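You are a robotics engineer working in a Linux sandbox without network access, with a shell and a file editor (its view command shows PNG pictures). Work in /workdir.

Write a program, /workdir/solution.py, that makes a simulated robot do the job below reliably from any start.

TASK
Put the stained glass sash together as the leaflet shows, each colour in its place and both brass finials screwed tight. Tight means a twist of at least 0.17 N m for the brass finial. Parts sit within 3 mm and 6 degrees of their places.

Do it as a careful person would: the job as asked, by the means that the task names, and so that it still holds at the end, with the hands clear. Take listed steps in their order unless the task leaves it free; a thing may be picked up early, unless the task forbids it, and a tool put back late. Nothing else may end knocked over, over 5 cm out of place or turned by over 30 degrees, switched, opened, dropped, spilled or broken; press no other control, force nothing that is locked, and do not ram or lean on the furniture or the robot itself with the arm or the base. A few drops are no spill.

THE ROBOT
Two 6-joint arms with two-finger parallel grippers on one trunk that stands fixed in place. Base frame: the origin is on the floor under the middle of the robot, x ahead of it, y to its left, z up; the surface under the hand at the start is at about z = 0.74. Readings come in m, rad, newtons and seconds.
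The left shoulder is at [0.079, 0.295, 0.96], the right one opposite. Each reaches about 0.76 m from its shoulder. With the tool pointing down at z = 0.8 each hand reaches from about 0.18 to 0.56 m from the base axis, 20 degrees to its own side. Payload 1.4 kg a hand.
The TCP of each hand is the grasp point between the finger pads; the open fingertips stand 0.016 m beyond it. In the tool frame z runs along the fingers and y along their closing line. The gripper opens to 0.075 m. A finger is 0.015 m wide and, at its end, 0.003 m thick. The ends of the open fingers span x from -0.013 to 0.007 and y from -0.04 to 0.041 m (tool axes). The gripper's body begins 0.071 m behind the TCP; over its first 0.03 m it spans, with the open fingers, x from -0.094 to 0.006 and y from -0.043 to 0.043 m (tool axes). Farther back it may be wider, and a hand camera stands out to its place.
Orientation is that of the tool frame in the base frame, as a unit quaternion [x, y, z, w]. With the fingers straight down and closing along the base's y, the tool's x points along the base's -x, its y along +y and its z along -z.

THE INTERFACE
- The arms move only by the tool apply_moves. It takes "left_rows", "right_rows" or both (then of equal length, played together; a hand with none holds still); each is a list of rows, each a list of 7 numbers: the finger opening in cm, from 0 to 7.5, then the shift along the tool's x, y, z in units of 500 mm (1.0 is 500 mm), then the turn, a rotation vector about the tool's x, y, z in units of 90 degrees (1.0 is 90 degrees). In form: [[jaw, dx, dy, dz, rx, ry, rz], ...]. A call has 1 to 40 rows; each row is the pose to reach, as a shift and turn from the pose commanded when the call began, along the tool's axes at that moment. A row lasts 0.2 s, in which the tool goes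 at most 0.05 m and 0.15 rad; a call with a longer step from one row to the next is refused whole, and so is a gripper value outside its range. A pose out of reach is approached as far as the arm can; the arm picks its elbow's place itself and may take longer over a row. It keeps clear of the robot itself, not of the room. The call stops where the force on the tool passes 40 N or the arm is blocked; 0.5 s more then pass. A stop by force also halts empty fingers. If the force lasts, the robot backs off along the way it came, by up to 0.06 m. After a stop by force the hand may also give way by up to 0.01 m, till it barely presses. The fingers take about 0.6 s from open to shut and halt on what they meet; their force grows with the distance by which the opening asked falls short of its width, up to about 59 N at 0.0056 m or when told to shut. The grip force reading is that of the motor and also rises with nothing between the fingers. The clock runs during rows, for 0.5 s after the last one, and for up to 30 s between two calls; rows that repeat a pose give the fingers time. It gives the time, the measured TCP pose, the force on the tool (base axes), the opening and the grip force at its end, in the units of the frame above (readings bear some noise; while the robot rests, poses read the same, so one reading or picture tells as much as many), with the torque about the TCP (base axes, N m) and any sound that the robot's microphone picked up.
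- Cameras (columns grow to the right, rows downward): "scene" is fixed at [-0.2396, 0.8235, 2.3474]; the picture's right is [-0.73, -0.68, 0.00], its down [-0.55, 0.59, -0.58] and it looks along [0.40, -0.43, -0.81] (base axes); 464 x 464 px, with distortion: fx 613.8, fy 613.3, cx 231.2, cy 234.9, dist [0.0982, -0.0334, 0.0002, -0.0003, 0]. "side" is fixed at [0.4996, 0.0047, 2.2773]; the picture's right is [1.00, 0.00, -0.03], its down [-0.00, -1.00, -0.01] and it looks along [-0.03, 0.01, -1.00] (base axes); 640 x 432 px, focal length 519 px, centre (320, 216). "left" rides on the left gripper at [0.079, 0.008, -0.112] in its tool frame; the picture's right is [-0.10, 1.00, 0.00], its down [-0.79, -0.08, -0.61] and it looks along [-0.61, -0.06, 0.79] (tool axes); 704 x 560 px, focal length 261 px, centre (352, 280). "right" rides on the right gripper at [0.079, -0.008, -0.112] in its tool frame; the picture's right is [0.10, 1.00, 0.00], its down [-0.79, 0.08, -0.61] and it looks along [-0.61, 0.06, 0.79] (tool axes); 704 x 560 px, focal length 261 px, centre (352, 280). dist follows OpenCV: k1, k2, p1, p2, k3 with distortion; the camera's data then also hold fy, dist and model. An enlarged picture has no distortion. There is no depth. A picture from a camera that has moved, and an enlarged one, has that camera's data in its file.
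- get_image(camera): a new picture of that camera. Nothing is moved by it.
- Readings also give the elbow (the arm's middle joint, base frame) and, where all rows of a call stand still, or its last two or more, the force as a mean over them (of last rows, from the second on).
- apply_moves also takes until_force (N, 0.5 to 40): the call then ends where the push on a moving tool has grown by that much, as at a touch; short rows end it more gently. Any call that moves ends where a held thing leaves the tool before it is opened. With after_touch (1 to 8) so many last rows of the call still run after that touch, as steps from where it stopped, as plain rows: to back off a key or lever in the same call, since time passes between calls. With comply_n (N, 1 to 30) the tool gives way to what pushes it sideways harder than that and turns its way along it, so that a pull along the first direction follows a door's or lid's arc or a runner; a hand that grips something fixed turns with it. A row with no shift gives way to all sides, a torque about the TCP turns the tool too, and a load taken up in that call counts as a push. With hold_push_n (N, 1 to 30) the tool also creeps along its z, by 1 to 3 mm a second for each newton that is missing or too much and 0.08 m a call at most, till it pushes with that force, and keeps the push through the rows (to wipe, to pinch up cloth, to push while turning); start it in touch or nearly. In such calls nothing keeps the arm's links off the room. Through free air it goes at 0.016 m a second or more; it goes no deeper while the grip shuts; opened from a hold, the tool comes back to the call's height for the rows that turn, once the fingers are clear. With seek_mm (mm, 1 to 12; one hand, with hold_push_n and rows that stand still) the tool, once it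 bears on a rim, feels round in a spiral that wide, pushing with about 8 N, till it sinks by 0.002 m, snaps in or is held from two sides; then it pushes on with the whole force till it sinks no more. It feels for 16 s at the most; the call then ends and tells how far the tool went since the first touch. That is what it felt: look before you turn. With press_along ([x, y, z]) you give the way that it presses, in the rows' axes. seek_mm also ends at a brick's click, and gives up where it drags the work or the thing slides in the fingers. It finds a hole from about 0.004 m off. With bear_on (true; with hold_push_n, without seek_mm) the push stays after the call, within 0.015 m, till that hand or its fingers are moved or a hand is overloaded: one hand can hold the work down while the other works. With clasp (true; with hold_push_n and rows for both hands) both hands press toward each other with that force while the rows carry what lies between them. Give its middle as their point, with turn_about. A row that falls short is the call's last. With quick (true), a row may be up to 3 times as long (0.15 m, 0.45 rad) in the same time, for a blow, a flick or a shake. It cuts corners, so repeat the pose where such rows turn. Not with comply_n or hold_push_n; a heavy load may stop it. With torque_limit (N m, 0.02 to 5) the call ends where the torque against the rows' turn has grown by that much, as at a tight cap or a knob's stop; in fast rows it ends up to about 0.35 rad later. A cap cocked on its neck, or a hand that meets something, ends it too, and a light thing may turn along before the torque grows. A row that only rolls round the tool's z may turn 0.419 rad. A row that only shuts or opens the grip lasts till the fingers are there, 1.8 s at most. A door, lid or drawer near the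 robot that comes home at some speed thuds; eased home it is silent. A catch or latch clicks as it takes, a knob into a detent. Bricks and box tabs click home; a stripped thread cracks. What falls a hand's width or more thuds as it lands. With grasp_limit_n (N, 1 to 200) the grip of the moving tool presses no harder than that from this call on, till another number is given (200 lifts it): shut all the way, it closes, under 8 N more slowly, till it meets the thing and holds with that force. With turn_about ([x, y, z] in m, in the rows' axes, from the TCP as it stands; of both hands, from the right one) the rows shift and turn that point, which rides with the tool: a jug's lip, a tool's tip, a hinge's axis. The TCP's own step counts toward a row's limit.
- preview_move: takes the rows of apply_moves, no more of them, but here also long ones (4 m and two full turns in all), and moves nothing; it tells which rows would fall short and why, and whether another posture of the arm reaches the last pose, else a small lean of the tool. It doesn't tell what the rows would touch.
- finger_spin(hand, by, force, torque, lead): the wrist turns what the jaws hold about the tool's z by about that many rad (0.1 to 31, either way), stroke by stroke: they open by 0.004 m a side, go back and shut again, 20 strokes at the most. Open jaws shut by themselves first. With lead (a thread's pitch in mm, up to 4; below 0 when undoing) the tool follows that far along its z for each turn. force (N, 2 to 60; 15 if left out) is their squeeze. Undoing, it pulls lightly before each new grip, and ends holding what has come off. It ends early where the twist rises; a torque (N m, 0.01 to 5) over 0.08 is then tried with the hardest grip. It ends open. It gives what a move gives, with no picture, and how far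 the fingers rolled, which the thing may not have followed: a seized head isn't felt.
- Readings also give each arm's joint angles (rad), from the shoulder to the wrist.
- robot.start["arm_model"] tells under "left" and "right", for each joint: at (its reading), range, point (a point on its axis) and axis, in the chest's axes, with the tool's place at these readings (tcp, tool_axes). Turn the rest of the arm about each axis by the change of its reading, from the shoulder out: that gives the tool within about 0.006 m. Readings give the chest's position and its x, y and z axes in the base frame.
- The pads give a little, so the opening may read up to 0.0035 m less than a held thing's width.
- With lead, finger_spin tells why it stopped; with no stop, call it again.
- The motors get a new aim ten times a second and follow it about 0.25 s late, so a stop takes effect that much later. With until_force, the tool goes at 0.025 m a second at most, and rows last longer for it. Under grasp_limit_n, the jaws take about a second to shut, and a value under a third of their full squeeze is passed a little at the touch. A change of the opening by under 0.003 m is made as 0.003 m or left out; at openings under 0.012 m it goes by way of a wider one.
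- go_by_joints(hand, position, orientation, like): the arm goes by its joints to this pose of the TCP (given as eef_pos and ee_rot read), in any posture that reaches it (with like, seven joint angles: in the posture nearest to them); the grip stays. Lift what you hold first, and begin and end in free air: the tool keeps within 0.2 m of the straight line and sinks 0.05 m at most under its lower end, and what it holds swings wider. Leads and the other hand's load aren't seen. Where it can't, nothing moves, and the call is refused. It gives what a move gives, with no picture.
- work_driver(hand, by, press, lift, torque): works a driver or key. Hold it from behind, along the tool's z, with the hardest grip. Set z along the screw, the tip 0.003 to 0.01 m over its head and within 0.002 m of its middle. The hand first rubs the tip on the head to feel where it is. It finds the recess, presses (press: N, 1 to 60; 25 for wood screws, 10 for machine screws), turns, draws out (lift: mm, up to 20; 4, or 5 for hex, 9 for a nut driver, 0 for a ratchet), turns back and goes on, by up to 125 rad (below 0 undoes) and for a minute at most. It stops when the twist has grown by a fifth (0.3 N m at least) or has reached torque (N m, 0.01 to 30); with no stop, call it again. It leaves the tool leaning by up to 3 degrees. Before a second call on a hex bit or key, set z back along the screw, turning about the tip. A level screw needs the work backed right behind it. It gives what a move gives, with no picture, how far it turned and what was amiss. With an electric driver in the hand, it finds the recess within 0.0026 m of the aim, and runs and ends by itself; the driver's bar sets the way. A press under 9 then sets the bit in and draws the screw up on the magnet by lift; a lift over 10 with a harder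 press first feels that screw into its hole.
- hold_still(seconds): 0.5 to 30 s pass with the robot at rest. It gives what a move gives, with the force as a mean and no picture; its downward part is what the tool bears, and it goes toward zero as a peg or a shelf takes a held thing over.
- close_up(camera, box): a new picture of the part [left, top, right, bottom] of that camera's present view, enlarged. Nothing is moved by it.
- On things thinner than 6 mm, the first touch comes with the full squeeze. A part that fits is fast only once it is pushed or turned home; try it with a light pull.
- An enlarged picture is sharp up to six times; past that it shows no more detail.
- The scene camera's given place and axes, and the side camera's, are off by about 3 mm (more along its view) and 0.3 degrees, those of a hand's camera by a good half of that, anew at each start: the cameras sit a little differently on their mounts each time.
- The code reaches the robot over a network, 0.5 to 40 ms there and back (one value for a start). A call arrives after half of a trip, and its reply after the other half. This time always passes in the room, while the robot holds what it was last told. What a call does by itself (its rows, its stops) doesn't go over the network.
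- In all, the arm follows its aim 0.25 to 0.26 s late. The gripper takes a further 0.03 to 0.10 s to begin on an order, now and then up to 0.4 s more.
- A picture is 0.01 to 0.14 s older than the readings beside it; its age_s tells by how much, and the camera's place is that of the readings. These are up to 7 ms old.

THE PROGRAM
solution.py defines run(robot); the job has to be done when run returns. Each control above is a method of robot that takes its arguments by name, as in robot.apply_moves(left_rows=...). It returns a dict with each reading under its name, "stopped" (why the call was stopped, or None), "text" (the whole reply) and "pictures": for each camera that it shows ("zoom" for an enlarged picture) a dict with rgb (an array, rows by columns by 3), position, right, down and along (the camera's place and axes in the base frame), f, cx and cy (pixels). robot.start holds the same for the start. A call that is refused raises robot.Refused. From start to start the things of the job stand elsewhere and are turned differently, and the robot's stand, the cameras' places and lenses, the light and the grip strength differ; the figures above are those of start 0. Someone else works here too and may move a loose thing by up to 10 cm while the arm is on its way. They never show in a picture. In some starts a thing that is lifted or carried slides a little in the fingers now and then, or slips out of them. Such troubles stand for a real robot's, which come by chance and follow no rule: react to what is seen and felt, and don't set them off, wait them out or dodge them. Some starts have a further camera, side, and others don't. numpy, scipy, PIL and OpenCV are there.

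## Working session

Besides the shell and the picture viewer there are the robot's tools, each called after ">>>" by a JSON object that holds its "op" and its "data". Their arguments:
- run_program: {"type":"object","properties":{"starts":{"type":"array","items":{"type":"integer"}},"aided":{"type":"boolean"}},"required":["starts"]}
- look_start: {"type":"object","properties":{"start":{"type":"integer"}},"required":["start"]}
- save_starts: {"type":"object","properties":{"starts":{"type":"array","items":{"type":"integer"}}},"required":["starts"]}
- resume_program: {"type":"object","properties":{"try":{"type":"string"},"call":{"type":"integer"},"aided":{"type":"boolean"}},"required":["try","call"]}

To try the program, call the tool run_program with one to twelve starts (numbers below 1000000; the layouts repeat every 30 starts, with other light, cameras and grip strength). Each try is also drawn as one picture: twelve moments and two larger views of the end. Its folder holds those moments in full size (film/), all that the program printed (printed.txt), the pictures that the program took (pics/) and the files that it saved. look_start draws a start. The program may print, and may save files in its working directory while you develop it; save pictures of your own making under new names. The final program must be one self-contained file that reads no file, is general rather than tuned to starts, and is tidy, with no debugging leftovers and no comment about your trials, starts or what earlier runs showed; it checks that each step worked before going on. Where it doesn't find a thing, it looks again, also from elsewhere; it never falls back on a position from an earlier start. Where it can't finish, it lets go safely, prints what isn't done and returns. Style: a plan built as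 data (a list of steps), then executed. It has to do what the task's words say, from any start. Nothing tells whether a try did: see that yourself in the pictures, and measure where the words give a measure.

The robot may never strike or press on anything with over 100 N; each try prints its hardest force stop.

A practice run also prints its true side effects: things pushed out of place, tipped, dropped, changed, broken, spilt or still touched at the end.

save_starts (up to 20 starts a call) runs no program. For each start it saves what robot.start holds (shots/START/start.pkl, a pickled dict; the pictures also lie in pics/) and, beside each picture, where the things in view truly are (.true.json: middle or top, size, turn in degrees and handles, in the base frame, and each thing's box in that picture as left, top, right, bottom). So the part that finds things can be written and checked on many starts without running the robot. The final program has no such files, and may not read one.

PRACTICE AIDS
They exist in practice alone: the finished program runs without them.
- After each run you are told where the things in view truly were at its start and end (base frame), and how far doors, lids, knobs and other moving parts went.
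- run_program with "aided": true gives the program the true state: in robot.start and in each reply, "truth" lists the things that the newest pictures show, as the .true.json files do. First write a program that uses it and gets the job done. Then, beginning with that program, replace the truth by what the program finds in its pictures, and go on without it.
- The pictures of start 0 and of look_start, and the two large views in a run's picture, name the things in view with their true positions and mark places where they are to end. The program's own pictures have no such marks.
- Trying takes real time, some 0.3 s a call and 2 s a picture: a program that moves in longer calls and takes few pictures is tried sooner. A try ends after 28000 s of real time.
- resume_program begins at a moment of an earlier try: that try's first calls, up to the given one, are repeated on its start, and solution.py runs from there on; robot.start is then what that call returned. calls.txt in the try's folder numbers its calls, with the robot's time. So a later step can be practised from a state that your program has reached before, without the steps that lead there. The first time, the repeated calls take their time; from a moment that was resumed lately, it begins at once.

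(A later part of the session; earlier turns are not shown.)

```bash
cd /workdir; head -230 src/i_plan.py
```

```text
# ---------------------------------------------------------------------------------------------------------------------
# The steps of the leaflet. A part's seat lies at x along the frame and z above the table. The other numbers are heights
# over the seat: at 'entry' the part first meets the frame, at 'inside' it can't catch on anything any more, and from
# 'fall' on it may be let go, where the wedge-shaped fingers can't follow it down between the uprights. All in mm.
# A finial's seat is the start of its thread.

Step = namedtuple("Step", "kind x z entry inside fall")
RAIL_SURFACE, THREAD = STILE_TOP + 20, 5.8
STEPS = [
    *[Step("upright", x, 9, 17, 9, 0) for x in (-MORTISE_X, MORTISE_X)],
    *[Step(colour + " pane", x, 26, 137, 129, 48) for colour, x in (("blue", BAY_X), ("red", 0), ("blue", -BAY_X))],
    *[Step("cross bar", x, 86.7, 76.3, 68, 30) for x in (-BAY_X, 0, BAY_X)],
    *[Step(colour + " pane", x, 97.4, 65.6, 58, 0) for colour, x in (("yellow", BAY_X), ("green", 0), ("yellow", -BAY_X))],
    Step("head rail", 0, STILE_TOP, 32, 3.5, 0),
    *[Step("finial", x, RAIL_SURFACE + THREAD, 6.2, 2.7, 0) for x in (-STUD_X, STUD_X)],
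]
SHELVING = Step("any part", 0, 0, 16, 7, 0)


def seat_of(step, height=0.0):
    return shift([step.x * MM, 0, step.z * MM + height])


def twists_of(kind):
    """The turns about the upright axis that leave a part as it is."""
    return turn(Z, np.arange(0, 360, 15 if kind == "finial" else 180) * DEG)


# ---------------------------------------------------------------------------------------------------------------------
# Planning, on tables of poses: which hand takes a part and how, and what has to be moved first to bring it in reach.

Carry = namedtuple("Carry", "body arm grasp goal cost holder", defaults=[None])
Placed = namedtuple("Placed", "shape name")
LEAST_GAPS = np.array([2.5, 2.5, 1, -0.5]) * MM
LEVEL_LOADS, FIXTURES = ("frame", "rack"), ("rack", "block", "leaflet")
ON_ITS_SIDE = shift(38 * MM * Z) @ turn(Z, [0, 0, np.pi, np.pi]) @ turn(Y, 2 * [np.pi / 2, -np.pi / 2]) @ shift(-32 * MM * Z)
SHELVES = {"upright": "block", **{name + " pane": "rack" for name in GLASS}}


def on_its_side(part, T):
    return SHELVES.get(part.kind) == "rack" and abs(T[2, 0]) > 0.9


def ways_to_raise(part, T):
    """The grasps for a fallen part and its stances in a slot. A pane can be pinched off the table only by its long edges,
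    and so comes to stand on a short one; from there it can be turned by a corner."""
    if part.kind == "upright":
        return GRASPS["lying upright"], twists_of(part.kind)
    return (GRASPS["pane's corner"], twists_of(part.kind)) if on_its_side(part, T) else (GRASPS["lying pane"], ON_ITS_SIDE)


def slides(body, grasp):
    """Whether a load is slid over the table, as the grasp couldn't hold it level."""
    return body.kind in LEVEL_LOADS and grasp.widths < 0.025


def arrives(move, site):
    return np.allclose(move.goal[:3, 3], site[:3, 3])


def ways_to_lay(kind, T):
    """The rests in which a part may be set down, the better first. A cross bar on its side can be turned far enough to fall flat."""
    rest = rest_of(kind, T)
    if kind == "finial" and rest[2, 2] < -0.1:
        return [FINIAL_LYING, rest]
    if kind == "cross bar" and abs(rest[2, 2]) < 0.5:
        return [turn(X, 15 * DEG * rest[2, 1]), rest]
    return [rest]


def lift_of(body):
    return 0.024 if isinstance(body.carrier, Body) else 0.008


def riders(standing, body):
    """A body and what it carries, as far as the plan hasn't taken that off."""
    return [b for b, T in standing.items() if b is body or isinstance(b, Body) and b.rides_on(body)
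            and np.allclose(inverse(standing[body]) @ T, inverse(body.pose()) @ b.pose(), atol=0.01)]


def moved(standing, body, T):
    """The poses after a body has been put at T, along with what it carries."""
    return {**standing, **{b: T @ inverse(standing[body]) @ standing[b] for b in riders(standing, body)}}


def without(standing, *bodies):
    gone = [b for body in bodies for b in riders(standing, body)]
    return {b: T for b, T in standing.items() if b not in gone}


def swept(body, start, goal):
    """The room that a body needs to slide from one pose to another."""
    return {Placed(body.shape, (body, k)): T for k, T in enumerate(between(start, goal, 5))}


def elbow_room(body, T):
    """The room that a hand needs round a small part."""
    return {Placed(SHAPES["rack"], (body, k)): shift([*T[:2, 3], TABLE_Z]) @ turn(Z, k * np.pi / 2) for k in (0, 1)}


def is_near(body, standing, others, distance):
    return gaps(apply(standing[body], body.shape.skin)[None], 0, others)[0] < distance


def built_before(step):
    """The frame and the parts that are in it when a step begins, in the frame's axes."""
    return {Placed(SHAPES["frame"], None): np.eye(4), **{Placed(SHAPES[s.kind], s): seat_of(s) for s in STEPS[:STEPS.index(step)]}}


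def lowest_heights(step, grasps, opening):
    """For each grasp (in the seat's axes), how near to the seat the hand can bring the part; infinite if not near enough."""
    heights = np.r_[np.arange(0, step.fall + 1, 2), np.linspace(step.fall + 8, step.entry + 20, 3)] * MM
    built, hand = built_before(step), hand_balls(opening)
    free = np.ones(len(grasps), bool)
    lowest = np.full(len(grasps), np.inf)
    for height in heights[::-1]:
        free[free] = gaps(apply(seat_of(step, height) @ grasps[free], hand[:, :3]), hand[:, 3], built) > 1.5 * MM
        lowest[free & (height <= step.fall * MM)] = height
    return lowest


def stroke_angles(arm, seat):
    """The longest clockwise run of angles, 200 degrees at the most, at which a hand can hold a finial on its stud."""
    angles = np.arange(360, -360, -5) * DEG
    q = arm.solve(seat @ shift([[-THREAD * MM * Z], [0.03 * Z]]) @ turn(Z, angles) @ FINIAL_GRASP)
    able = np.flatnonzero(np.isfinite(posture_costs(q)).all(axis=0))
    run = max(np.split(able, np.flatnonzero(np.diff(able) > 1) + 1), key=len)
    spare = max(0, len(run) - 41) // 2
    return angles[run[spare:len(run) - spare]]


class Planner:
    """Its variety is raised after a failure, so that other ways get their turn; its least gap is lowered where it finds no way."""

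    def __init__(self, scene, frame):
        self.scene, self.frame, self.falls, self.seats, self.site = scene, frame, {}, {}, np.eye(4)
        self.random, self.variety, self.least_gap = np.random.default_rng(0), 0.0, LEAST_GAPS[0]

    def reach_costs(self, arm, T, grasps, standing, lift, costs, enough):
        """Adds to each grasp's cost that of taking or leaving a body at T, and of lifting it from there. The cheapest grasps are
        checked till enough of them are found free; the cost of all others is infinite."""
        tools, checked = T @ grasps.poses, np.full(len(costs), np.inf)
        able = np.flatnonzero(np.isfinite(costs) & (tools[:, 2, 2] < -0.3))
        out = way_out(tools[able])
        q = arm.solve(shift(np.array([0 * out, 0.02 * out, 0.045 * out, 0 * out + lift * Z])) @ tools[able])
        costs = costs[able] + posture_costs(q).max(axis=0)
        order = np.argsort(costs)[:np.isfinite(costs).sum()]
        for k in np.split(order, range(enough, len(order), 30)):
            for postures in (q[:1], q[1:]):
                if len(k):
                    openings = np.tile(grasps.openings[able[k]], len(postures))
                    gap = hand_gaps(arm, postures[:, k].reshape(-1, 6), openings, standing, 2 * MM).reshape(-1, len(k)).min(axis=0)
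                    costs[k] += 150 * np.maximum(0, 6 * MM - gap)
                    k = k[gap > self.least_gap]
            checked[able[k]] = costs[k]
            if np.isfinite(checked).sum() >= enough:
                break
        return checked

    def taking_costs(self, arm, body, grasps, standing, costs, enough):
        costs = costs + self.random.uniform(0, self.variety, len(costs))
        return self.reach_costs(arm, standing[body], grasps, standing, lift_of(body), costs, enough)

    def seat_costs(self, arm, step, site):
        """The cost of each twist and grasp of the part for setting it into the frame at that site."""
        grasps = GRASPS[step.kind]
        poses, square = twists_of(step.kind)[:, None] @ grasps.poses, ~grasps.rough
        if step not in self.falls:
            self.falls[step] = np.full(poses.shape[:2], np.inf)
            falls = lowest_heights(step, poses[:, square].reshape(-1, 4, 4), grasps.widths[square].max() + 4 * MM)
            self.falls[step][:, square] = falls.reshape(len(poses), -1)
        if not np.array_equal(site, self.site):
            self.site, self.seats = site, {}
        if (arm, step) not in self.seats:
            liking = {"head rail": 15 * np.abs(grasps.points[:, 0]), "upright": 8 * grasps.points[:, 2], "finial": grasps.poses[:, 2, 2] + 1}
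            costs = grasps.costs + liking.get(step.kind, 0) + 80 * self.falls[step]
            able = np.isfinite(costs)
            heights = np.array([self.falls[step][able], np.full(able.sum(), (step.entry + 22) * MM)])
            q = arm.solve(site @ shift(heights[..., None] * Z) @ seat_of(step) @ poses[able], margin=1.3)
            costs[able] += posture_costs(q).max(axis=0) + 0.1 * np.nan_to_num(np.abs(q[0, :, 4] - np.pi / 2))
            self.seats[arm, step] = costs
        return self.seats[arm, step]

    def fitting(self, step, part, standing):
        """The best way to take a part and set it into the frame, or None."""
        site, grasps, twists, ways = standing[self.frame], GRASPS[part.kind], twists_of(part.kind), []
        for arm in self.scene.arms:
            costs = self.seat_costs(arm, step, site)
            least = costs.min(axis=0)
            costs = costs + self.taking_costs(arm, part, grasps, standing, least, 4) - np.where(np.isfinite(least), least, 0)
            twist, k = np.unravel_index(np.argsort(costs, axis=None)[:min(16, np.isfinite(costs).sum())], costs.shape)
            if len(k):
                q = arm.solve(site @ seat_of(step, step.entry * MM) @ twists[twist] @ grasps.poses[k], margin=0)
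                free = hand_gaps(arm, q, grasps.widths[k], without(standing, part)) > 0
                ways += [Carry(part, arm, chosen(grasps, j), seat_of(step) @ twists[i], costs[i, j], self.frame)
                         for i, j in zip(twist[free], k[free])]
        return min(ways, key=lambda way: way.cost, default=None)

    def level_path(self, arm, body, grasp, standing, goal):
        """Poses along which a heavy body can be carried level to the goal, or None."""
        start, others = standing[body], without(standing, body)
        load, step, share = load_points(self.scene, body), as_twist(inverse(start) @ goal), np.linspace(0, 1, 25)
        leads = (1, 2, 0.5) if abs(step[5]) > 0.3 else (1,)
        for height, lead in itertools.product((0.001,) if slides(body, grasp) else (0.008, 0.045, 0.07, 0.1), leads):
            poses = shift(height * Z) @ start @ shift(np.outer(share, step[:3])) @ turn(Z, share ** lead * step[5])
            q = arm.solve(poses @ grasp.poses)
            if np.isnan(q).any() or np.abs(np.diff(q, axis=0)).max() > 0.5:
                continue
            room = np.minimum(gaps(apply(poses, load), 0, others), hand_gaps(arm, q, grasp.widths, others, 0.02))
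            if np.all(room > np.minimum(0.012, np.minimum(room[0] + 0.03 * share, room[-1] + 0.03 * share[::-1]) - 3 * MM)):
                return poses
        return None

    def carrying(self, body, standing, goals, worth=lambda goal: 0, grasps=None, enough=1):
        """The best way to carry a body to one of the first few goals that will do; worth(goal) is the cost of leaving it there."""
        grasps, takes, found = grasps or GRASPS[body.kind], [], []
        for arm in self.scene.arms:
            costs = self.taking_costs(arm, body, grasps, standing, grasps.costs, 40)
            able = np.flatnonzero(np.isfinite(costs))
            if len(able) and len(goals):
                q = arm.solve(goals[:, None] @ grasps.poses[able[::1 + len(able) * len(goals) // 8000]])
                takes.append((arm, costs, np.isfinite(posture_costs(q)).any(axis=1)))
        for k in np.flatnonzero(np.any([reach for _, _, reach in takes] or [[False]], axis=0))[:50]:
            after, ways = moved(standing, body, goals[k]), []
            for arm, costs, reach in takes:
                total = self.reach_costs(arm, goals[k], grasps, after, 0.02, costs, 6) if reach[k] else []
                ways += [Carry(body, arm, chosen(grasps, j), goals[k], total[j]) for j in np.flatnonzero(np.isfinite(total))]
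            further = worth(goals[k]) if ways else np.inf
```

```bash
cd /workdir; tail -n +231 src/i_plan.py
```

```text
            for way in sorted(ways, key=lambda way: way.cost)[:8] if np.isfinite(further) else []:
                if body.kind not in LEVEL_LOADS or self.level_path(way.arm, body, way.grasp, standing, way.goal) is not None:
                    found.append(way._replace(cost=way.cost + further))
                    break
            if len(found) >= enough:
                break
        return min(found, key=lambda way: way.cost, default=None)

    def free_places(self, body, rest, worlds):
        """Poses on the table that keep clear of everything in each of these worlds; the handier ones first."""
        spots = grid(np.arange(0.24, 0.62, 0.02), np.arange(-0.56, 0.57, 0.02), [TABLE_Z])
        goals = (shift(spots) @ turn(Z, self.random.uniform(0, 2 * np.pi, (4, len(spots))))).reshape(-1, 4, 4) @ rest
        points = apply(goals, body.shape.skin[::1 + len(body.shape.skin) // 30])
        goals[:, 2, 3] += TABLE_Z - points[..., 2].min(axis=1)
        points[..., 2] = TABLE_Z + 4 * MM
        room = np.min([gaps(points, 0.02, without(world, body)) + 0.02 for world in worlds], axis=0)
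        reach = np.min([np.abs(np.linalg.norm(goals[:, :2, 3] - arm_base(hand)[:2], axis=1) - 0.37) for hand in SIDE], axis=0)
        costs = 4 * reach - 20 * room + np.abs(goals[:, 1, 3]) + self.random.uniform(0, 0.4, len(goals))
        usable = np.flatnonzero((room > 0.022) & (self.scene.inside_table(points).min(axis=1) > 0.03))
        return goals[usable[np.argsort(costs[usable])]]

    def errand(self, step, part, now, later, reserved):
        """A move, to be made now, that brings a part nearer to being fitted when the table looks as it will later."""
        def fitted_from(goal):
            way = self.fitting(step, part, {**later, part: goal})
            return way.cost if way else np.inf

        def taken_from(goal):
            return min(self.taking_costs(arm, part, grasps, {**now, part: goal}, square_costs, 2).min() for arm in fitters)

        grasps = GRASPS[part.kind]
        square_costs = np.where(grasps.rough, np.inf, grasps.costs)
        fitters = [arm for arm in self.scene.arms if np.isfinite(self.seat_costs(arm, step, later[self.frame])).any()]
        for worlds, worth in (([now, {**later, **reserved}], fitted_from), ([now], taken_from)):
            for rest in ways_to_lay(part.kind, now[part]):
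                goals = self.free_places(part, rest, worlds)
                near = [np.linalg.norm(goals[:, :2, 3] - arm_base(arm.hand)[:2], axis=1) < 0.53 for arm in fitters]
                move = self.carrying(part, now, goals[np.any(near, axis=0)], lambda goal: worth(at_rest(part.kind, goal)), enough=3)
                if move:
                    return move
        return None

    def shelving(self, step, part, standing):
        """The best way to stand a fallen part in a free slot from which it can be fitted, or first turned; or None."""
        (grasps, stances), ways = ways_to_raise(part, standing[part]), []
        slots = [(holder, slot) for holder in self.scene.all(SHELVES[part.kind]) for _, slot in CONTENTS[holder.kind]
                 if gaps(apply(standing[holder] @ slot, [[0, 0, 0.03]])[None], 0, without(standing, part))[0] > 0]
        for arm in self.scene.arms:
            costs = self.taking_costs(arm, part, grasps, standing, grasps.costs, 60)
            for (holder, slot), stance in itertools.product(slots, stances) if np.isfinite(costs).any() else []:
                after = {**standing, part: standing[holder] @ slot @ stance}
                total = self.reach_costs(arm, after[part], grasps, after, 0.04, costs, 1)
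                if np.isfinite(total).any():
                    ways.append((Carry(part, arm, chosen(grasps, total.argmin()), slot @ stance, total.min(), holder), after))
        return next((way for way, after in sorted(ways, key=lambda pair: pair[0].cost)
                     if self.fitting(step, part, after) or on_its_side(part, after[part]) and self.shelving(step, part, after)), None)

    def raising(self, step, part, now):
        """A move for a pane or an upright that has fallen: it is stood in a slot, or first laid where that can be done."""
        def shelved_from(goal):
            way = self.shelving(step, part, {**now, part: goal})
            return way.cost if way else np.inf

        goals = self.free_places(part, rest_of(part.kind, now[part]), [now])
        return self.shelving(step, part, now) or self.carrying(part, now, goals, shelved_from, ways_to_raise(part, goals[0])[0])

    def station(self, rack, jobs, standing):
        """The nearest place for a rack from which its panes can be fitted with ease, or else the first few of them."""
        nearer, aside, yaw = grid(np.arange(0, 0.22, 0.01), np.arange(-0.09, 0.091, 0.015), (-0.25, 0, 0.25)).T
        order = np.argsort(np.hypot(nearer, 1.3 * aside) + 0.1 * np.abs(yaw))
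        goals = (shift(np.column_stack([-nearer, aside, 0 * yaw])) @ standing[rack] @ turn(Z, yaw))[order]
        points, start, others = apply(goals, rack.shape.skin[::4]), apply(standing[rack], rack.shape.skin[::4]), without(standing, rack)
        on_the_way = np.min([gaps(start + share * (points - start), 0, others) for share in (0.25, 0.5, 0.75)], axis=0)
        goals = goals[(gaps(points, 0, others) > 0.015) & (on_the_way > 0.012) & (self.scene.inside_table(points).min(axis=1) > 0.02)]
        easy = []
        for step, pane in jobs:
            able = {arm: np.isfinite(self.seat_costs(arm, step, standing[self.frame])).any(axis=0) for arm in self.scene.arms}
            easy.append(np.any([(posture_costs(arm.solve(goals[:, None] @ pane.relative() @ GRASPS[pane.kind].poses[k][::1 + k.sum() // 20]))
                                 < 0.1).any(axis=1) for arm, k in able.items()], axis=0))
        for count in range(len(jobs), 0, -1):
            for goal in goals[np.all(easy[:count], axis=0)][:60:2]:
                if all(self.fitting(step, pane, moved(standing, rack, goal)) for step, pane in jobs[:count]):
                    return goal
        return None

    def sliding(self, rack, standing, goals):
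        """A way to slide a rack to one of the goals; where its cleats are out of reach, to draw it nearer by the top of a pane."""
        hooks, T = GRASPS["hooked pane"], standing[rack]
        hooks = chosen(hooks, gaps(apply(T, hooks.points)[:, None], 0, standing) < 0)
        nearer = T @ shift(np.outer((0.07, 0.055, 0.04), -np.sign(T[0, 1]) * Y))
        nearer = nearer[gaps(apply(nearer, rack.shape.skin), 0, without(standing, rack)) > 0.01]
        far = goals[0, 0, 3] < T[0, 3] - 0.04
        return self.carrying(rack, standing, goals) or far and self.carrying(rack, standing, nearer, grasps=hooks)

    def jobs(self, steps, standing):
        """Gives each step its part: of a kind, the farther left a part stands, the farther left its seat."""
        parts = {}
        for kind in {step.kind for step in steps}:
            loose = sorted((body for body in self.scene.all(kind) if body.carrier is not self.frame), key=lambda b: standing[b][1, 3])
            parts.update(zip(sorted((step for step in steps if step.kind == kind), key=lambda step: step.x), loose))
        return [(step, parts[step]) for step in steps]

    def heavy_move(self, body, goal, now):
        """A way to bring a rack or the frame to its goal, or part of the way where no one grasp will do."""
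        def clear(goals):
            return goals[gaps(apply(goals, body.shape.skin), 0, without(now, body)) > 8 * MM]

        if not len(clear(goal[None])):
            return None
        if body is not self.frame:
            return self.sliding(body, now, goal[None])
        goals = goal @ twists_of("frame")[:1 + (len(riders(now, body)) == 1)]
        way = min(map(as_twist, inverse(now[body]) @ goals), key=lambda twist: abs(twist[5]))
        stages = now[body] @ [as_pose(way * np.repeat(shares, 3)) for shares in grid((0.7, 0.5, 0.3), (0.5, 0, 1))]
        return self.carrying(body, now, goals, enough=2) or np.linalg.norm(way[:3]) > 0.15 and self.carrying(body, now, clear(stages))

    def empty_blocks(self, standing):
        return [block for block in self.scene.all("block") if len(riders(standing, block)) == 1]

    def targets(self, site, jobs, now):
        """Where the frame and the racks have to go, as far as they aren't there, and the room to be kept free for that."""
        targets, reserved, bare = {}, {}, without(now, *[part for _, part in jobs if not part.carrier])
        if not np.allclose(site, now[self.frame]):
            targets[self.frame] = reserved[Placed(self.frame.shape, (self.frame, None))] = site
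            way = self.heavy_move(self.frame, site, bare)
            if way and (slides(self.frame, way.grasp) or not arrives(way, site)):
                reserved.update(swept(self.frame, now[self.frame], way.goal))
        bare = moved(bare, self.frame, site)
        for rack in self.scene.all("rack"):
            panes = [(step, pane) for step, pane in jobs if pane.carrier is rack and not on_its_side(pane, now[pane])]
            if all(self.fitting(step, pane, without(bare, *self.scene.all("block"))) for step, pane in panes):
                continue
            goal = self.station(rack, panes, bare)
            if self.empty_blocks(now) and (goal is None or not self.heavy_move(rack, goal, bare)):
                goal = self.station(rack, panes, without(bare, *self.empty_blocks(now)))
            if goal is not None:
                targets[rack] = goal
                reserved.update(swept(rack, now[rack], goal))
        return targets, reserved

    def next_move(self, site, jobs, now, targets, reserved, given_up):
        """The light things are moved first, while the middle of the table is free. One that can't be is given up
        till its neighbours have made room."""
        later = now
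        for body, goal in targets.items():
            later = moved(later, body, goal)
        for block in self.empty_blocks(now):
            if is_near(block, now, reserved, 0.012):
                return self.carrying(block, now, self.free_places(block, np.eye(4), [now, {**later, **reserved}]))
        for step, part in jobs:
            loose = part not in given_up and (not part.carrier or on_its_side(part, now[part]))
            if loose and (is_near(part, now, reserved, 0.014) or not self.fitting(step, part, later)):
                move = self.raising(step, part, now) if part.kind in SHELVES else self.errand(step, part, now, later, reserved)
                if not move:
                    given_up.add(part)
                    reserved.update(elbow_room(part, now[part]))
                return move or self.next_move(site, jobs, now, targets, reserved, given_up)
            later = {**later, part: site @ seat_of(step)}
        return next(filter(None, (self.heavy_move(body, goal, now) for body, goal in reversed(targets.items()))), None)

    def preparation(self, site, jobs, now):
        """The moves that make room and bring the parts in reach and the frame to the site, and the table after them."""
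        (targets, reserved), moves, given_up = self.targets(site, jobs, now), [], set()
        while len(moves) < 16 and (move := self.next_move(site, jobs, now, targets, reserved, given_up)):
            moves.append(move)
            goal = now[move.holder] @ move.goal if move.holder else at_rest(move.body.kind, move.goal)
            now = moved(now, move.body, site if arrives(move, site) and move.body is self.frame else goal)
            if move.body is self.frame and not arrives(move, site):
                targets, reserved = self.targets(site, jobs, now)
            elif move.body.kind != "rack" or not move.grasp.rough:
                targets.pop(move.body, None)
                reserved = {key: T for key, T in reserved.items() if key.name[0] is not move.body}
            given_up = {part for _, part in jobs if sum(other.body is part for other in moves) > 2}
        return moves, now

    def rehearse(self, site, jobs, now):
        """The moves to be made now for a site, and how many steps stay in doubt even if more is moved when their turn comes."""
        (moves, now), doubtful = self.preparation(site, jobs, now), 0
        if not np.allclose(site, now[self.frame]):
            return moves, len(jobs)
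        for number, (step, part) in enumerate(jobs):
            if not self.fitting(step, part, now):
                now = self.preparation(site, jobs[number:], now)[1] if number else now
                doubtful += 0.01 if self.fitting(step, part, now) else 1
            now = {**now, part: site @ seat_of(step)}
        return moves, doubtful

    def sites(self, standing):
        """Places for the frame, the most promising first."""
        x, y, yaw = grid(np.arange(0.33, 0.455, 0.01), np.arange(-0.1, 0.101, 0.0125), np.arange(70, 111, 10) * DEG).T
        sites = shift(np.column_stack([x, y, 0 * x + TABLE_Z])) @ turn(Z, yaw)
        points = apply(sites, self.frame.shape.skin[self.frame.shape.skin[:, 2] < 0.01][::2])
        costs = 12 * np.abs(x - 0.37) + 6 * np.abs(y) + 1.5 * np.abs(yaw - np.pi / 2)
        costs[self.scene.inside_table(points).min(axis=1) < 0.02] = np.inf
        for body, T in without(standing, self.frame).items():
            if body.carrier is None:
                room = gaps(points, 0.02, {body: T}) + 0.02
                costs += np.where(room < 0.012, np.inf, 30 * (0.05 - room)) if body.kind in FIXTURES else 0.4 * (room < 0.012) + 0.3 * (room < 0.035)
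        tried = np.zeros((0, 3))
        for k in np.argsort(costs)[:np.isfinite(costs).sum()]:
            if np.all(np.linalg.norm((tried - [x[k], y[k], yaw[k]]) * [1, 1, 0.12], axis=1) > 0.024):
                tried = np.vstack([tried, [x[k], y[k], yaw[k]]])
                yield sites[k]

    def serves(self, site, steps):
        """Whether the seats of these steps are in reach with the frame at that site, and the finials can be turned there."""
        arms = self.scene.arms
        return (all(any(len(stroke_angles(arm, site @ seat_of(step))) > 15 for arm in arms) for step in STEPS[-2:])
                and all(any(np.isfinite(self.seat_costs(arm, step, site)).any() for arm in arms) for step in steps))

    def best_preparation(self, steps, earlier_site):
        """A site for the frame, and the moves that make things ready for these steps there. The frame stays if it can."""
        now, plans, errors = self.scene.poses(), [], shift([[0, 0, 0], [0.005, 0.005, 0], [0.005, -0.005, 0]])
        sites = itertools.chain((site for site in (now[self.frame], earlier_site) if self.serves(site, steps)),
                                (site for site in self.sites(now) if all(self.serves(T, steps) for T in errors @ site)))
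        for site in itertools.islice(sites, 8):
            moves, doubtful = self.rehearse(site, self.jobs(steps, now), now)
            plans.append((doubtful, site, moves))
            if doubtful < 1:
                break
        if not plans:
            raise Trouble("there is no room for the frame")
        return min(plans, key=lambda plan: plan[0])[1:]
```

```bash
cd /workdir; cat src/k_work.py
```

```text
# ---------------------------------------------------------------------------------------------------------------------
# Handling: taking a part, setting it down, setting it into a seat, and screwing a finial down.

PECKS = np.array([[0, 0], [0, 0], [0.7, 0], [-0.7, 0], [0, 0.6], [0, -0.6], [1.4, 0], [-1.4, 0]]) * MM
EMPTY, STROKE_OPENING = 1.2 * MM, 36 * MM
Stroke = namedtuple("Stroke", "grip pace torque")
RUNNING_STROKE, FIRM_STROKE, PITCH = Stroke(25, 0.04, 0.22), Stroke(45, 0.008, 0.24), 1 * MM


def is_tight(strokes):
    """Judges by the firm strokes, newest first, each as the height before it and whether it reached the torque. A tight finial
    is down and has stopped the hand twice, or has sunk no more while the firm fingers slid round it."""
    heights, stops = zip(*strokes) if strokes else ((), ())
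    return (sum(stops[:2]) == 2 or len(heights) > 4 and heights[4] - heights[0] < 0.2 * MM) and heights[0] < 2.5 * MM


def squared(body, local, grasp):
    """The pose that a body takes in the hand when the fingers press it square and into their middle."""
    across = local[1, :3]
    if body.kind == "finial" and abs(across[2]) < 0.8:
        across = unit(across * [1, 1, 0])
    else:
        across = np.sign(across) * (np.abs(across) == np.abs(across).max())
    point, axis = apply(local, [grasp.points])[0], np.cross(local[:3, :3] @ across, Y)
    return shift(point * [1, 0, 1]) @ turn(unit(axis), np.arcsin(np.linalg.norm(axis))) @ shift(-point) @ local


def backed_off(tool, length):
    return shift(length * way_out(tool)) @ tool


class Fitting:
    """A part on its way to a goal in a holder. Its seat is the middle of its underside there, in the holder's axes."""

    def __init__(self, step, arm, part, holder, goal):
        box = apply(goal, part.shape.box)
        self.step, self.arm, self.part, self.holder, self.goal = step, arm, part, holder, goal
        self.socket, self.length = shift([*box[:, :2].mean(axis=0), box[:, 2].min()]), np.ptp(box[:, 0]) / 2
        self.twist, self.lever = inverse(self.socket) @ goal, max(0.03, self.length)
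        self.entry, self.inside = step.entry * MM, step.inside * MM

    def seat(self, height=0.0):
        return self.holder.pose() @ self.socket @ shift(height * Z)

    def tool(self, height, aside=(0, 0)):
        return self.seat(height) @ shift([*aside, 0]) @ self.twist @ inverse(self.part.relative())

    def foot(self):
        return (self.part.relative() @ inverse(self.twist))[:3, 3]

    def height(self):
        return (inverse(self.seat()) @ self.part.pose() @ inverse(self.twist))[2, 3]

    def slant(self):
        return np.arccos(min(1, (inverse(self.seat()) @ self.part.pose() @ inverse(self.twist))[2, 2]))

    def release(self):
        """The height down to which the hand can follow the part."""
        grasp, fall = self.twist @ inverse(self.part.relative()), self.step.fall * MM
        return fall and min(lowest_heights(self.step, grasp[None], self.arm.width + 3 * MM)[0], fall)

    def spots(self):
        """The places to look at closely, each as the corners of a box."""
        boxes = [span(0.02, x * MM) for x in (-STUD_X, STUD_X)] if self.step.kind == "head rail" else [span(2 * self.length)]
        return [apply(self.seat(self.entry), grid(xs, span(0.02), (-0.005, 0.02))) for xs in boxes]


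class Worker(Surveyor):
    def __init__(self, robot):
        super().__init__(robot)
        self.frame = self.groups[0][0]
        self.planner, self.origins, self.whereabouts = Planner(self.scene, self.frame), {}, {}

    def settle(self, arm, target, point=FINGERTIP, within=0.7 * MM, yaw_weight=0.04):
        """Steers till a point of the tool is over its place."""
        for _ in range(4):
            miss, twist = arm.miss(target, point), as_twist(target @ inverse(arm.pose()))[3:]
            if np.linalg.norm(miss * [1, 1, 0.25]) < within and np.linalg.norm(twist * [0.04, 0.04, yaw_weight]) < within:
                break
            arm.steer(target, point, yaw_weight)

    def take(self, way):
        """Closes a hand on a body, looking at it on the way."""
        arm, body, grasp = way.arm, way.body, way.grasp
        if min(hand_gaps(arm, arm.q[None], opening, self.scene.poses())[0] for opening in (0, grasp.openings)) < 8 * MM:
            self.travel(arm, REST)
        arm.jaw = arm.width = grasp.openings
        self.travel(arm, arm.solve(backed_off(body.pose() @ grasp.poses, 0.045), margin=0.7))
        for length in (0.016, 0):
            expected = inverse(arm.pose()) @ body.pose() @ grasp.poses
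            spot = apply(body.pose(), grasp.points + grid(*[span(min(0.12, 2 * body.shape.radius))] * 3))
            self.locate([body], [arm], [spot], hidden=not length)
            surprise = as_twist(inverse(arm.pose() @ expected) @ body.pose() @ grasp.poses)
            if np.linalg.norm(surprise * np.repeat([1, 0.05], 3)) > 8 * MM + length / 2:
                raise Trouble(f"the {body} stands a little elsewhere")
            arm.glide(backed_off(body.pose() @ grasp.poses, length))
        self.settle(arm, body.pose() @ grasp.poses, within=1.2 * MM)
        self.origins.setdefault(body, (body.carrier, body.relative()))
        if body.kind == "rack":
            arm.grip(grasp.widths - 2.5 * MM * (not grasp.rough), 12)
        else:
            arm.grip(0)
        if not -3 * MM < arm.width - grasp.widths < 3 * MM + 8 * MM * grasp.rough or arm.width < EMPTY:
            arm.grip(grasp.openings)
            raise Lost(body)
        self.whereabouts[body] = [(body.carrier, body.relative())]
        local = inverse(arm.pose()) @ body.pose()
        body.put(arm, local if slides(body, grasp) else squared(body, local, grasp), doubt(0.3, 0.3))
        unsettle(body, 4 if grasp.rough else 1.5)
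        if not slides(body, grasp):
            arm.burden = [(5, LINKS[5] + apply(body.relative(), [body.shape.centre])[0], MASSES[body.kind.split()[-1]])]

    def extract(self, arm, body):
        """Lifts a held part straight up till it is free, or as far as the arm can."""
        lifts = shift(np.arange(0.01, 0.17, 0.005)[:, None] * Z)
        lifts = lifts[:1 + np.sum(~np.isnan(arm.solve(lifts[1:] @ arm.pose(), margin=0.3)).any(axis=1))]
        free = gaps(apply(lifts @ body.pose(), body.shape.skin), 0, self.scene.poses([body])) > 8 * MM
        arm.trace((lifts @ arm.pose())[:np.r_[free, True].argmax() + 1], 0.008, learn=False)

    def let_go(self, arm, opening):
        arm.burden = []
        arm.follow([arm.q], 0.01, learn=False)
        arm.grip(opening)

    def set_down(self, arm, tool, opening):
        """Lowers what a hand holds onto the table, lets go, and looks where it has come to rest."""
        body, tool = self.scene.held(arm), shift(-1.5 * MM * Z) @ tool
        arm.glide(tool, 0.006, learn=False)
        arm.steer(tool, FINGERTIP, learn=False)
        T = at_rest(body.kind, body.pose())
        self.let_go(arm, opening)
        body.put(None, T)
        body.jog(2, 2)
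        self.whereabouts.pop(body)
        self.withdraw(arm, way_out(arm.pose()))
        self.locate([body], [arm], leeway=1)

    def carry(self, way):
        """Takes a body and sets it down on the table."""
        arm, body, grasp = way.arm, way.body, way.grasp
        level = body.kind in LEVEL_LOADS
        path = self.planner.level_path(arm, body, grasp, self.scene.poses(), way.goal) if level else None
        if level and path is None:
            raise Trouble(f"there is no free way for the {body}")
        if arm_gaps(arm, arm.solve(way.goal @ grasp.poses, margin=0)[None], arm.other.balls())[0] < ARMS_APART + 0.08:
            self.travel(arm.other, REST)
        self.take(way)
        tool = way.goal @ (grasp.poses if level or grasp.rough else inverse(body.relative()))
        if level:
            arm.glide(path[0] @ grasp.poses, 0.006, learn=False)
            arm.trace(path @ grasp.poses, 0.008, learn=False)
        else:
            self.extract(arm, body)
            self.travel(arm, arm.solve(shift(0.02 * Z) @ tool, margin=0.5))
            if not grasp.rough:
                self.locate([body], [arm])
                tool = way.goal @ inverse(body.relative())
        self.set_down(arm, tool, grasp.openings)

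    def align(self, fitting, eyes, height):
        """Brings the part over its entry, by eye."""
        arm = fitting.arm
        for _ in range(3):
            self.settle(arm, fitting.tool(height), fitting.foot(), 0.6 * MM, fitting.lever)
            foreseen = fitting.tool(height)
            self.locate([fitting.part, fitting.holder], eyes, fitting.spots(), leeway=0.5)
            if np.linalg.norm(apply(inverse(foreseen) @ fitting.tool(height), [fitting.foot()]) - fitting.foot()) < 1.2 * MM:
                break

    def is_square(self, fitting, eyes):
        """Looks whether the part has stayed upright; one that rests on a rim with one end turns in the fingers instead."""
        with contextlib.suppress(Lost):
            self.locate([fitting.part, fitting.holder], eyes, fitting.spots(), leeway=1)
        return fitting.slant() < 4 * DEG

    def enter(self, fitting, eyes, start, aside, pushes):
        """Lowers the part in short steps till it is inside; where it sticks, pushes and wiggles it. Tells whether it got in."""
        arm, foot, stalls = fitting.arm, fitting.foot(), 0
        self.settle(arm, fitting.tool(start, aside), foot, 0.4 * MM, fitting.lever)
        while fitting.height() > fitting.inside:
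            before = fitting.height()
            caught = before < fitting.entry - 2 * MM
            if stalls < 2:
                arm.steer(fitting.tool(before - (3.5 + 2 * stalls) * MM, aside), foot, fitting.lever, learn=False)
            elif (stalls < 4 and pushes or stalls < 6 and caught) and (stalls > 2 or self.is_square(fitting, eyes)):
                arm.press(-min(3 * stalls - 2, 7) * Z + caught * (-1) ** stalls * min(stalls, 4) * fitting.seat()[:3, 0], foot)
            else:
                return False
            stalls = 0 if before - fitting.height() > (1 if stalls < 2 else 2.5) * MM else stalls + 1
        return self.is_square(fitting, eyes)

    def lower(self, fitting):
        """Lowers the part as far as the hand can follow it. Tells whether it got deep enough to be let go."""
        arm, end = fitting.arm, fitting.release()
        for _ in range(6):
            before = fitting.height()
            if before < end + 1.5 * MM:
                break
            arm.glide(fitting.tool(max(end, before - 0.04)), 0.007, learn=False)
            if before - fitting.height() < 1 * MM:
                arm.press(-6 * Z, fitting.foot())
                if before - fitting.height() < 2 * MM:
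                    break
        return fitting.height() < max(end + 4 * MM, 0.7 * fitting.entry)

    def insert(self, fitting):
        """Brings a held part to its seat, watched by the other hand's camera, and lets it go in there."""
        arm, part, holder = fitting.arm, fitting.part, fitting.holder
        self.travel(arm, arm.solve(fitting.tool(fitting.entry + 0.022), margin=0.5))
        busy = arm.solve(np.array([fitting.tool(fitting.entry), fitting.tool(fitting.release())]), margin=0)
        eyes = [arm] + self.watch(arm.other, np.vstack(fitting.spots()), busy, arm.pose()[:3, 1])
        self.locate([part, holder], eyes, [corners(part, holder)])
        self.align(fitting, eyes, fitting.entry + (15 if fitting.step.fall or fitting.entry > 0.06 else 7) * MM)
        self.whereabouts[part].insert(0, (holder, fitting.goal))
        start = fitting.entry + 3 * MM
        for attempt, aside in enumerate(PECKS):
            if self.enter(fitting, eyes, start, aside, attempt > 1) and self.lower(fitting):
                break
            start = min(fitting.entry, fitting.height() + fitting.length * fitting.slant() + 2 * MM) + 3 * MM
            arm.glide(fitting.tool(start + 2 * MM), 0.005, learn=False)
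            self.locate([part, holder], eyes, fitting.spots(), leeway=1)
        else:
            raise Trouble(f"the {part} doesn't go in")
        self.let_go(arm, arm.width + 13 * MM)
        part.put(*self.whereabouts.pop(part)[0], doubt([0.5, 0.5, 3], 0.7))
        self.withdraw(arm, Z)
        self.locate([part], [arm] + self.watch(arm.other, corners(part), along=arm.pose()[:3, 1]), leeway=1.5)

    def transfer(self, way, step):
        """Takes a part and sets it into a holder."""
        self.take(way)
        self.extract(way.arm, way.body)
        self.insert(Fitting(step, way.arm, way.body, way.holder, way.goal))

    def twist(self, arm, tools, grip, pace, torque):
        """Grips a finial, turns it through these poses and lets go. Tells whether the torque was reached on the way."""
        self.settle(arm, tools[0], within=1 * MM)
        arm.grip(0, grip)
        if abs(arm.width - 24 * MM) > 3 * MM:
            raise Trouble("the fingers didn't close on the finial")
        try:
            arm.trace(shift(-1 * MM * Z) @ tools[1:], pace, learn=False, torque_limit=torque)
        except Stopped:
            pass
        reason = arm.reply["stopped"] or ""
        arm.grip(STROKE_OPENING)
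        return "torque grew" in reason

    def screw(self, step, finial):
        """Runs a finial down its stud in strokes; just over the head rail, goes on with slow, firm ones till it is tight."""
        arm, angles = max(((arm, stroke_angles(arm, self.frame.pose() @ seat_of(step))) for arm in self.arms), key=lambda pair: len(pair[1]))
        if len(angles) < 10:
            raise Trouble("no hand reaches the finial")
        fitting = Fitting(step, arm, finial, self.frame, seat_of(step, -THREAD * MM))
        turns = turn(Z, angles) @ FINIAL_GRASP
        arm.jaw = arm.width = STROKE_OPENING
        self.travel(arm, arm.solve(fitting.seat(0.035) @ turns[0], margin=0.5))
        eyes = [arm] + self.watch(arm.other, fitting.spots()[0], arm.solve(fitting.seat() @ turns[::6], margin=0), arm.pose()[:3, 0])
        self.locate([finial, self.frame], eyes, fitting.spots(), leeway=1.5)
        arm.glide(fitting.seat(fitting.height()) @ turns[0])
        stopped, firm_strokes = False, []
        for _ in range(1200 // len(angles)):
            height = fitting.height()
            free_run = np.sum(angles[0] - angles < 2 * np.pi * (height - 0.5 * MM) / PITCH)
            firm = stopped or free_run < 10
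            tools = fitting.seat(height) @ turns[:12 if firm else free_run]
            stopped = self.twist(arm, tools, *(FIRM_STROKE if firm else RUNNING_STROKE))
            firm_strokes = [(height, stopped), *firm_strokes] if firm else []
            if is_tight(firm_strokes):
                return self.withdraw(arm, Z)
            reached = np.argmax(np.trace(inverse(arm.pose()) @ tools, axis1=1, axis2=2))
            arm.trace(tools[reached::-1], 0.09, quick=True)
            finial.loosen(doubt([0, 0, 1], 0))
            self.locate([finial, self.frame], eyes, fitting.spots(), leeway=1)
        raise Trouble("the finial doesn't get tight")
```

```bash
cd /workdir; cat src/l_main.py src/j_survey.py
```

```text
# ---------------------------------------------------------------------------------------------------------------------
# The job: its tasks, what is done when one of them fails, and the plan.

Task = namedtuple("Task", "words action arguments")
ATTEMPTS = 12


class Builder(Worker):
    def __init__(self, robot):
        super().__init__(robot)
        self.site, self.seated = np.eye(4), {}

    def open_steps(self):
        return [step for step in STEPS if step not in self.seated or self.seated[step].carrier is not self.frame]

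    def prepare(self):
        """Brings the frame to where the hands reach its seats, and the parts to where they can be taken. Where a rough grasp
        leaves a thing isn't known beforehand, so the rest is then planned anew."""
        for _ in range(8):
            self.site, moves = self.planner.best_preparation(self.open_steps(), self.site)
            for move in moves:
                if move.holder:
                    self.transfer(move, SHELVING)
                else:
                    self.carry(move)
                if move.grasp.rough:
                    break
            else:
                return

    def fetch(self, step):
        """The way to take a step's part and set it in; where there is none, things are moved first."""
        for gap in LEAST_GAPS:
            standing, self.planner.least_gap = self.scene.poses(), gap
            parts = [part for other, part in self.planner.jobs(self.open_steps(), standing) if other.kind == step.kind]
            way = next(filter(None, (self.planner.fitting(step, part, standing) for part in parts)), None)
            if way:
                return way
            self.prepare()
        raise Trouble(f"no hand can bring a {step.kind} to its seat")

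    def sits(self, step):
        T = inverse(seat_of(step)) @ self.seated[step].relative()
        return np.linalg.norm(T[:2, 3]) < 2.5 * MM and T[2, 3] < 2.5 * MM and T[2, 2] > np.cos(5 * DEG)

    def install(self, step):
        """Sets a part into the frame and sees that it sits there. One that was left stuck is drawn out and set in again."""
        if step in self.open_steps():
            way = self.fetch(step)
            self.seated[step] = way.body
        else:
            part = self.seated[step]
            self.locate([part], self.watch_any(part), leeway=1.5)
            way = not self.sits(step) and self.planner.fitting(step, part, self.scene.poses())
        if way:
            self.transfer(way, step)
        if not self.sits(step):
            raise Trouble(f"the {step.kind} doesn't sit in its place")

    def tighten(self, step):
        self.screw(step, self.seated[step])

    def put_back(self, body):
        """Brings a rack or the block back to where it stood, in stages if need be."""
        home = self.origins[body][1]
        x, y, yaw = grid(*[np.arange(-0.03, 0.031, 0.006)] * 2, (0, -0.2, 0.2)).T
        order = np.argsort(np.hypot(x, y) + 0.03 * np.abs(yaw))
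        goals = (home @ shift(np.column_stack([x, y, 0 * x])) @ turn(Z, yaw))[order[np.hypot(x, y)[order] < 0.031]]
        for gap in LEAST_GAPS:
            away, standing, self.planner.least_gap = as_twist(inverse(home) @ body.pose()), self.scene.poses(), gap
            if np.linalg.norm(away[:3]) < 0.04 and abs(away[5]) < 24 * DEG:
                return
            way = self.planner.carrying(body, standing, goals) or self.planner.carrying(body, standing, between(home, body.pose(), 8)[:5])
            if way:
                self.carry(way)
        raise Trouble(f"the {body} isn't back in its place")

    def tidy(self):
        for body in self.scene.all("rack") + self.scene.all("block"):
            if body in self.origins:
                self.put_back(body)
        for arm in self.arms:
            self.travel(arm, REST)

    def watch_any(self, body):
        """Brings the cameras of the free hands to where they see a body."""
        return [eye for arm in self.arms if not self.scene.held(arm) for eye in self.watch(arm, corners(body))]

    def put_away(self, arm, body):
        """Gets rid of what a hand holds: back into its holder, or onto the table."""
        holder, local = self.whereabouts[body][-1]
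        if body.kind in LEVEL_LOADS:
            return self.set_down(arm, at_rest(body.kind, body.pose()) @ inverse(body.relative()), arm.width + 16 * MM)
        self.extract(arm, body)
        if holder:
            try:
                return self.insert(Fitting(SHELVING, arm, body, holder, local))
            except Lost:
                self.extract(arm, body)
        places = self.planner.free_places(body, rest_of(body.kind, local) if not holder else np.eye(4), [self.scene.poses()])
        tools = np.vstack([local[None][:not holder], places[:300]]) @ inverse(body.relative())
        q = arm.solve(shift([[[0, 0, 0]], [[0, 0, 0.02]]]) @ tools, margin=0.5)
        for k in np.flatnonzero(~np.isnan(q).any(axis=(0, 2))):
            if hand_gaps(arm, q[:, k], arm.width + 16 * MM, self.scene.poses([body]), 3 * MM).min() > 0:
                self.travel(arm, q[1, k])
                return self.set_down(arm, tools[k], arm.width + 16 * MM)
        raise Trouble(f"there is no place to put the {body}")

    def refind(self, body, places):
        """Looks for a body in the places where it may be, and failing that all over the table."""
        for carrier, local in places:
            body.put(carrier, local, doubt(1, 1) * bool(carrier))
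            eyes = self.watch_any(body)
            try:
                if eyes:
                    return self.locate([body], eyes, leeway=1.5, needed=PROVEN / SEEN_WELL)
            except Lost:
                pass
        self.lose(body)

    def recover(self, trouble):
        """Empties and frees the hands, and finds again what has been moved or dropped."""
        lost = {}
        if isinstance(trouble, Lost) and not isinstance(trouble.body.carrier, Arm):
            lost = {body: [(body.carrier, body.relative())] for body in (trouble.body.carrier, trouble.body) if body}
        for arm in self.arms:
            body = self.scene.held(arm)
            if body:
                if body.kind != "rack":
                    arm.grip(0)
                if arm.width > EMPTY:
                    self.put_away(arm, body)
                    continue
                arm.burden, lost[body] = [], self.whereabouts.pop(body)
                body.put(*lost[body][-1], doubt(1, 1))
            if hand_gaps(arm, arm.q[None], 0, self.scene.poses())[0] < 0.012:
                arm.grip(max(arm.jaw, arm.width + 10 * MM * (arm.jaw == 0)))
                self.withdraw(arm, way_out(arm.pose()))
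        for body, places in lost.items():
            if body in self.scene.bodies:
                self.refind(body, places)
        self.look_round(0, True)

    def achieve(self, task):
        """Tries a task, and again after each failure has been dealt with. Tells whether it got done."""
        trouble = None
        for attempt in range(ATTEMPTS):
            try:
                if trouble:
                    self.recover(trouble)
                self.planner.variety = min(0.4 * attempt, 1.5)
                task.action(self, *task.arguments)
                return True
            except (Trouble, ValueError, IndexError) as failure:
                trouble = failure
                print(f"Couldn't {task.words} yet: {trouble}.")
        return False

    def give_up(self):
        """Lets go of what is still held and clears the hands, as far as that can be done safely."""
        self.missing = []
        self.achieve(Task("empty the hands", Builder.recover, [None]))
        self.achieve(PLAN[-1])


PLAN = [
    Task("find the parts", Builder.survey, []),
    Task("bring the frame and the parts in reach", Builder.prepare, []),
    *[Task(f"set in the {step.kind} at {step.x} mm", Builder.install, [step]) for step in STEPS if step.kind != "finial"],
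    *[Task(f"{words} the finial at {step.x} mm", action, [step]) for step in STEPS if step.kind == "finial"
      for words, action in (("put on", Builder.install), ("tighten", Builder.tighten))],
    Task("put the racks back and clear the hands", Builder.tidy, []),
]


def run(robot):
    builder = Builder(robot)
    for number, task in enumerate(PLAN):
        if not builder.achieve(task):
            builder.give_up()
            print("Not done:", "; ".join(task.words for task in PLAN[number:]))
            return
    print("The sash is put together and both finials are tight.")


# ---------------------------------------------------------------------------------------------------------------------
# Finding the things on the table.

THINGS = ["frame", "rack", "rack", "block", "head rail"] + 3 * ["cross bar"] + 2 * ["finial"]
LOOKOUTS = np.array([[0.1, -0.3, 1.7, 1.5, np.pi / 2, 0], [0.6, 0, 1.45, 1.5, np.pi / 2, 0], [-0.1, 0.45, 1, 1.5, np.pi / 2, -0.5],
                     [-0.75, 0.3, 1.1, 1.5, np.pi / 2, -0.9], [0.9, 0.4, 1.05, 1.5, np.pi / 2, -0.5],
                     [-0.3, 0.5, 0.95, 1.5, np.pi / 2, 0.6], [0.3, 0.5, 0.95, 1.5, np.pi / 2, 0.4],
                     [-0.35, 0.05, 1.35, 1.5, np.pi / 2, -0.2]])
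LIKELY, PROVEN = 0.35, 0.38


class Surveyor(Hands):
    def __init__(self, robot):
        super().__init__(robot)
        self.groups, self.missing, self.marks, self.random = [], [], [], np.random.default_rng(0)
        for kind in THINGS:
            base = Body(self.scene.filter, kind, None, np.eye(4), doubt(0, 0))
            self.groups.append([base] + [Body(self.scene.filter, name, base, local, doubt([1, 0.4, 0.2], [1.2, 0.4, 1]))
                                         for name, local in CONTENTS.get(kind, [])])
        self.blank, self.lookouts = self.scene.save(), LOOKOUTS

    def lose(self, body):
        """Takes a body out of the scene, with all that it carries, to be searched for."""
        group = [body] + [other for other in self.scene.bodies if other.carrier is body]
        self.scene.bodies = [other for other in self.scene.bodies if other not in group]
        self.missing.append(group)

    def overview(self, arm):
        """A whole view from a hand's camera, fitted to the known bodies, and the materials of its pixels; None if it doesn't fit."""
        view, before = self.picture(arm.camera), self.scene.save()
        if arm.camera.table_colour is None:
            arm.camera.table_colour = table_colour(view)
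        supports = fit(self.scene, [view], self.scene.bodies)
        if supports and np.median(list(supports.values())) < PROVEN:
            self.scene.restore(before)
            return view, None
        labels = materials_in(view)
        self.marks.append(at_points(view, labels, SPOTS, UNKNOWN))
        trusted = np.array(self.marks[min(2, len(self.marks) // 3):])
        self.scene.table = ConvexHull(largest_patch((trusted == TABLE).any(axis=0))[:, :2]).equations
        return view, labels

    def prove(self, template, view, T, fallen):
        """Looks closely at a likely pose, and adds the group to the scene, lying as fits best, if its edges are there."""
        def tried(guess, sigma):
            base.put(None, guess, sigma)
            base.jog(60, 12)
            for pane in group[1:] if kind == "rack" else []:
                pane.kind = glass_of(close, labels, pane.pose())
            scene.bodies += group
            supports = fit(scene, [view, close], group, within=min(0.012, template.radius / 12))
            result = min(supports.get(base, 0), np.mean([supports.get(body, 0) for body in group])), scene.save()
            scene.restore(before)
            return result

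        scene, group, base, kind, before = self.scene, template.group, template.group[0], template.group[0].kind, self.scene.save()
        if not in_sight(scene, view, apply(T, np.vstack([points for _, points in template.inner]))):
            return False
        close = self.picture(view.camera, apply(T, template.corners))
        labels, rests = materials_in(close), RESTS[kind] if fallen and kind in RESTS else [template.rest]
        if template.radius < 0.05:
            guesses = [at_rest(kind, Template(group, rest).refined(scene, close, labels, T) @ rest) for rest in rests]
        else:
            guesses = [at_rest(kind, T @ turn(Z, yaw) @ template.rest) for yaw in (0, np.pi)[:1 + (kind == "upright")]]
        results = [tried(guess, doubt(0, 0)) for guess in guesses]
        if fallen and kind in RESTS and max(share for share, _ in results) < PROVEN + 0.1:
            results += [tried(T, doubt(8, 6)) for guess in guesses for T in leaning(kind, guess, view.camera.pose()[:3, 3])]
        share, after = max(results, key=lambda result: result[0])
        if share > PROVEN:
            scene.restore(after)
        if share > PROVEN and kind == "finial":
            with contextlib.suppress(Lost):
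                self.locate([base], [view.camera.carrier])
        return share > PROVEN

    def look_for_missing(self, arm, fallen):
        """Searches a hand's view for what is missing; what has fallen may lie in any way."""
        view, labels = self.overview(arm)
        absent = set()
        for group in list(self.missing) if labels is not None else []:
            kind = group[0].kind
            for rest in RESTS.get(kind, [np.eye(4)])[:None if fallen else 1] if kind not in absent else []:
                template = Template(group, rest)
                found = template.search(self.scene, view, labels) if template.radius > 0.05 or self.scene.bodies else []
                if any(score > LIKELY and self.prove(template, view, T, fallen) for score, T in found):
                    self.missing.remove(group)
                    break
            else:
                absent.add(kind)

    def look_round(self, least, fallen):
        """Looks from one place after another till nothing is missing."""
        for number, (posture, arm) in enumerate(itertools.product(self.lookouts, self.arms)):
            if number >= least and not self.missing:
                return
            self.travel(arm, posture)
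            self.look_for_missing(arm, fallen)
        if self.missing:
            self.lookouts = LOOKOUTS + self.random.uniform(-1, 1, LOOKOUTS.shape) * [0.2, 0.05, 0.1, 0, 0.15, 0.5]
            raise Trouble("not found: " + ", ".join(group[0].kind for group in self.missing))

    def survey(self):
        """Finds the table, the things on it and the leaflet's stand, which hides a patch of the table."""
        self.scene.restore(self.blank)
        self.missing, self.marks, self.scene.table = list(self.groups), [], None
        self.look_round(8, False)
        marks = np.array(self.marks[2:])
        patch = largest_patch((marks == PAPER).any(axis=0) & (marks != TABLE).all(axis=0) & (self.scene.inside_table(SPOTS) > 0))
        if len(patch) > 50:
            hull = ConvexHull(patch[:, :2])
            front = np.argmin(np.ptp(patch[hull.simplices, 1], axis=1) * hull.equations[:, 0])
            yaw = np.arctan2(hull.equations[front, 0], -hull.equations[front, 1])
            T = shift(patch[hull.simplices[front, 0]]) @ turn(Z, yaw)
            x, y, _ = apply(inverse(T), patch).T
            self.scene.add("leaflet", None, T @ shift((x[y < 0.04].min() + x[y < 0.04].max()) / 2 * X), doubt(0, 0))
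```

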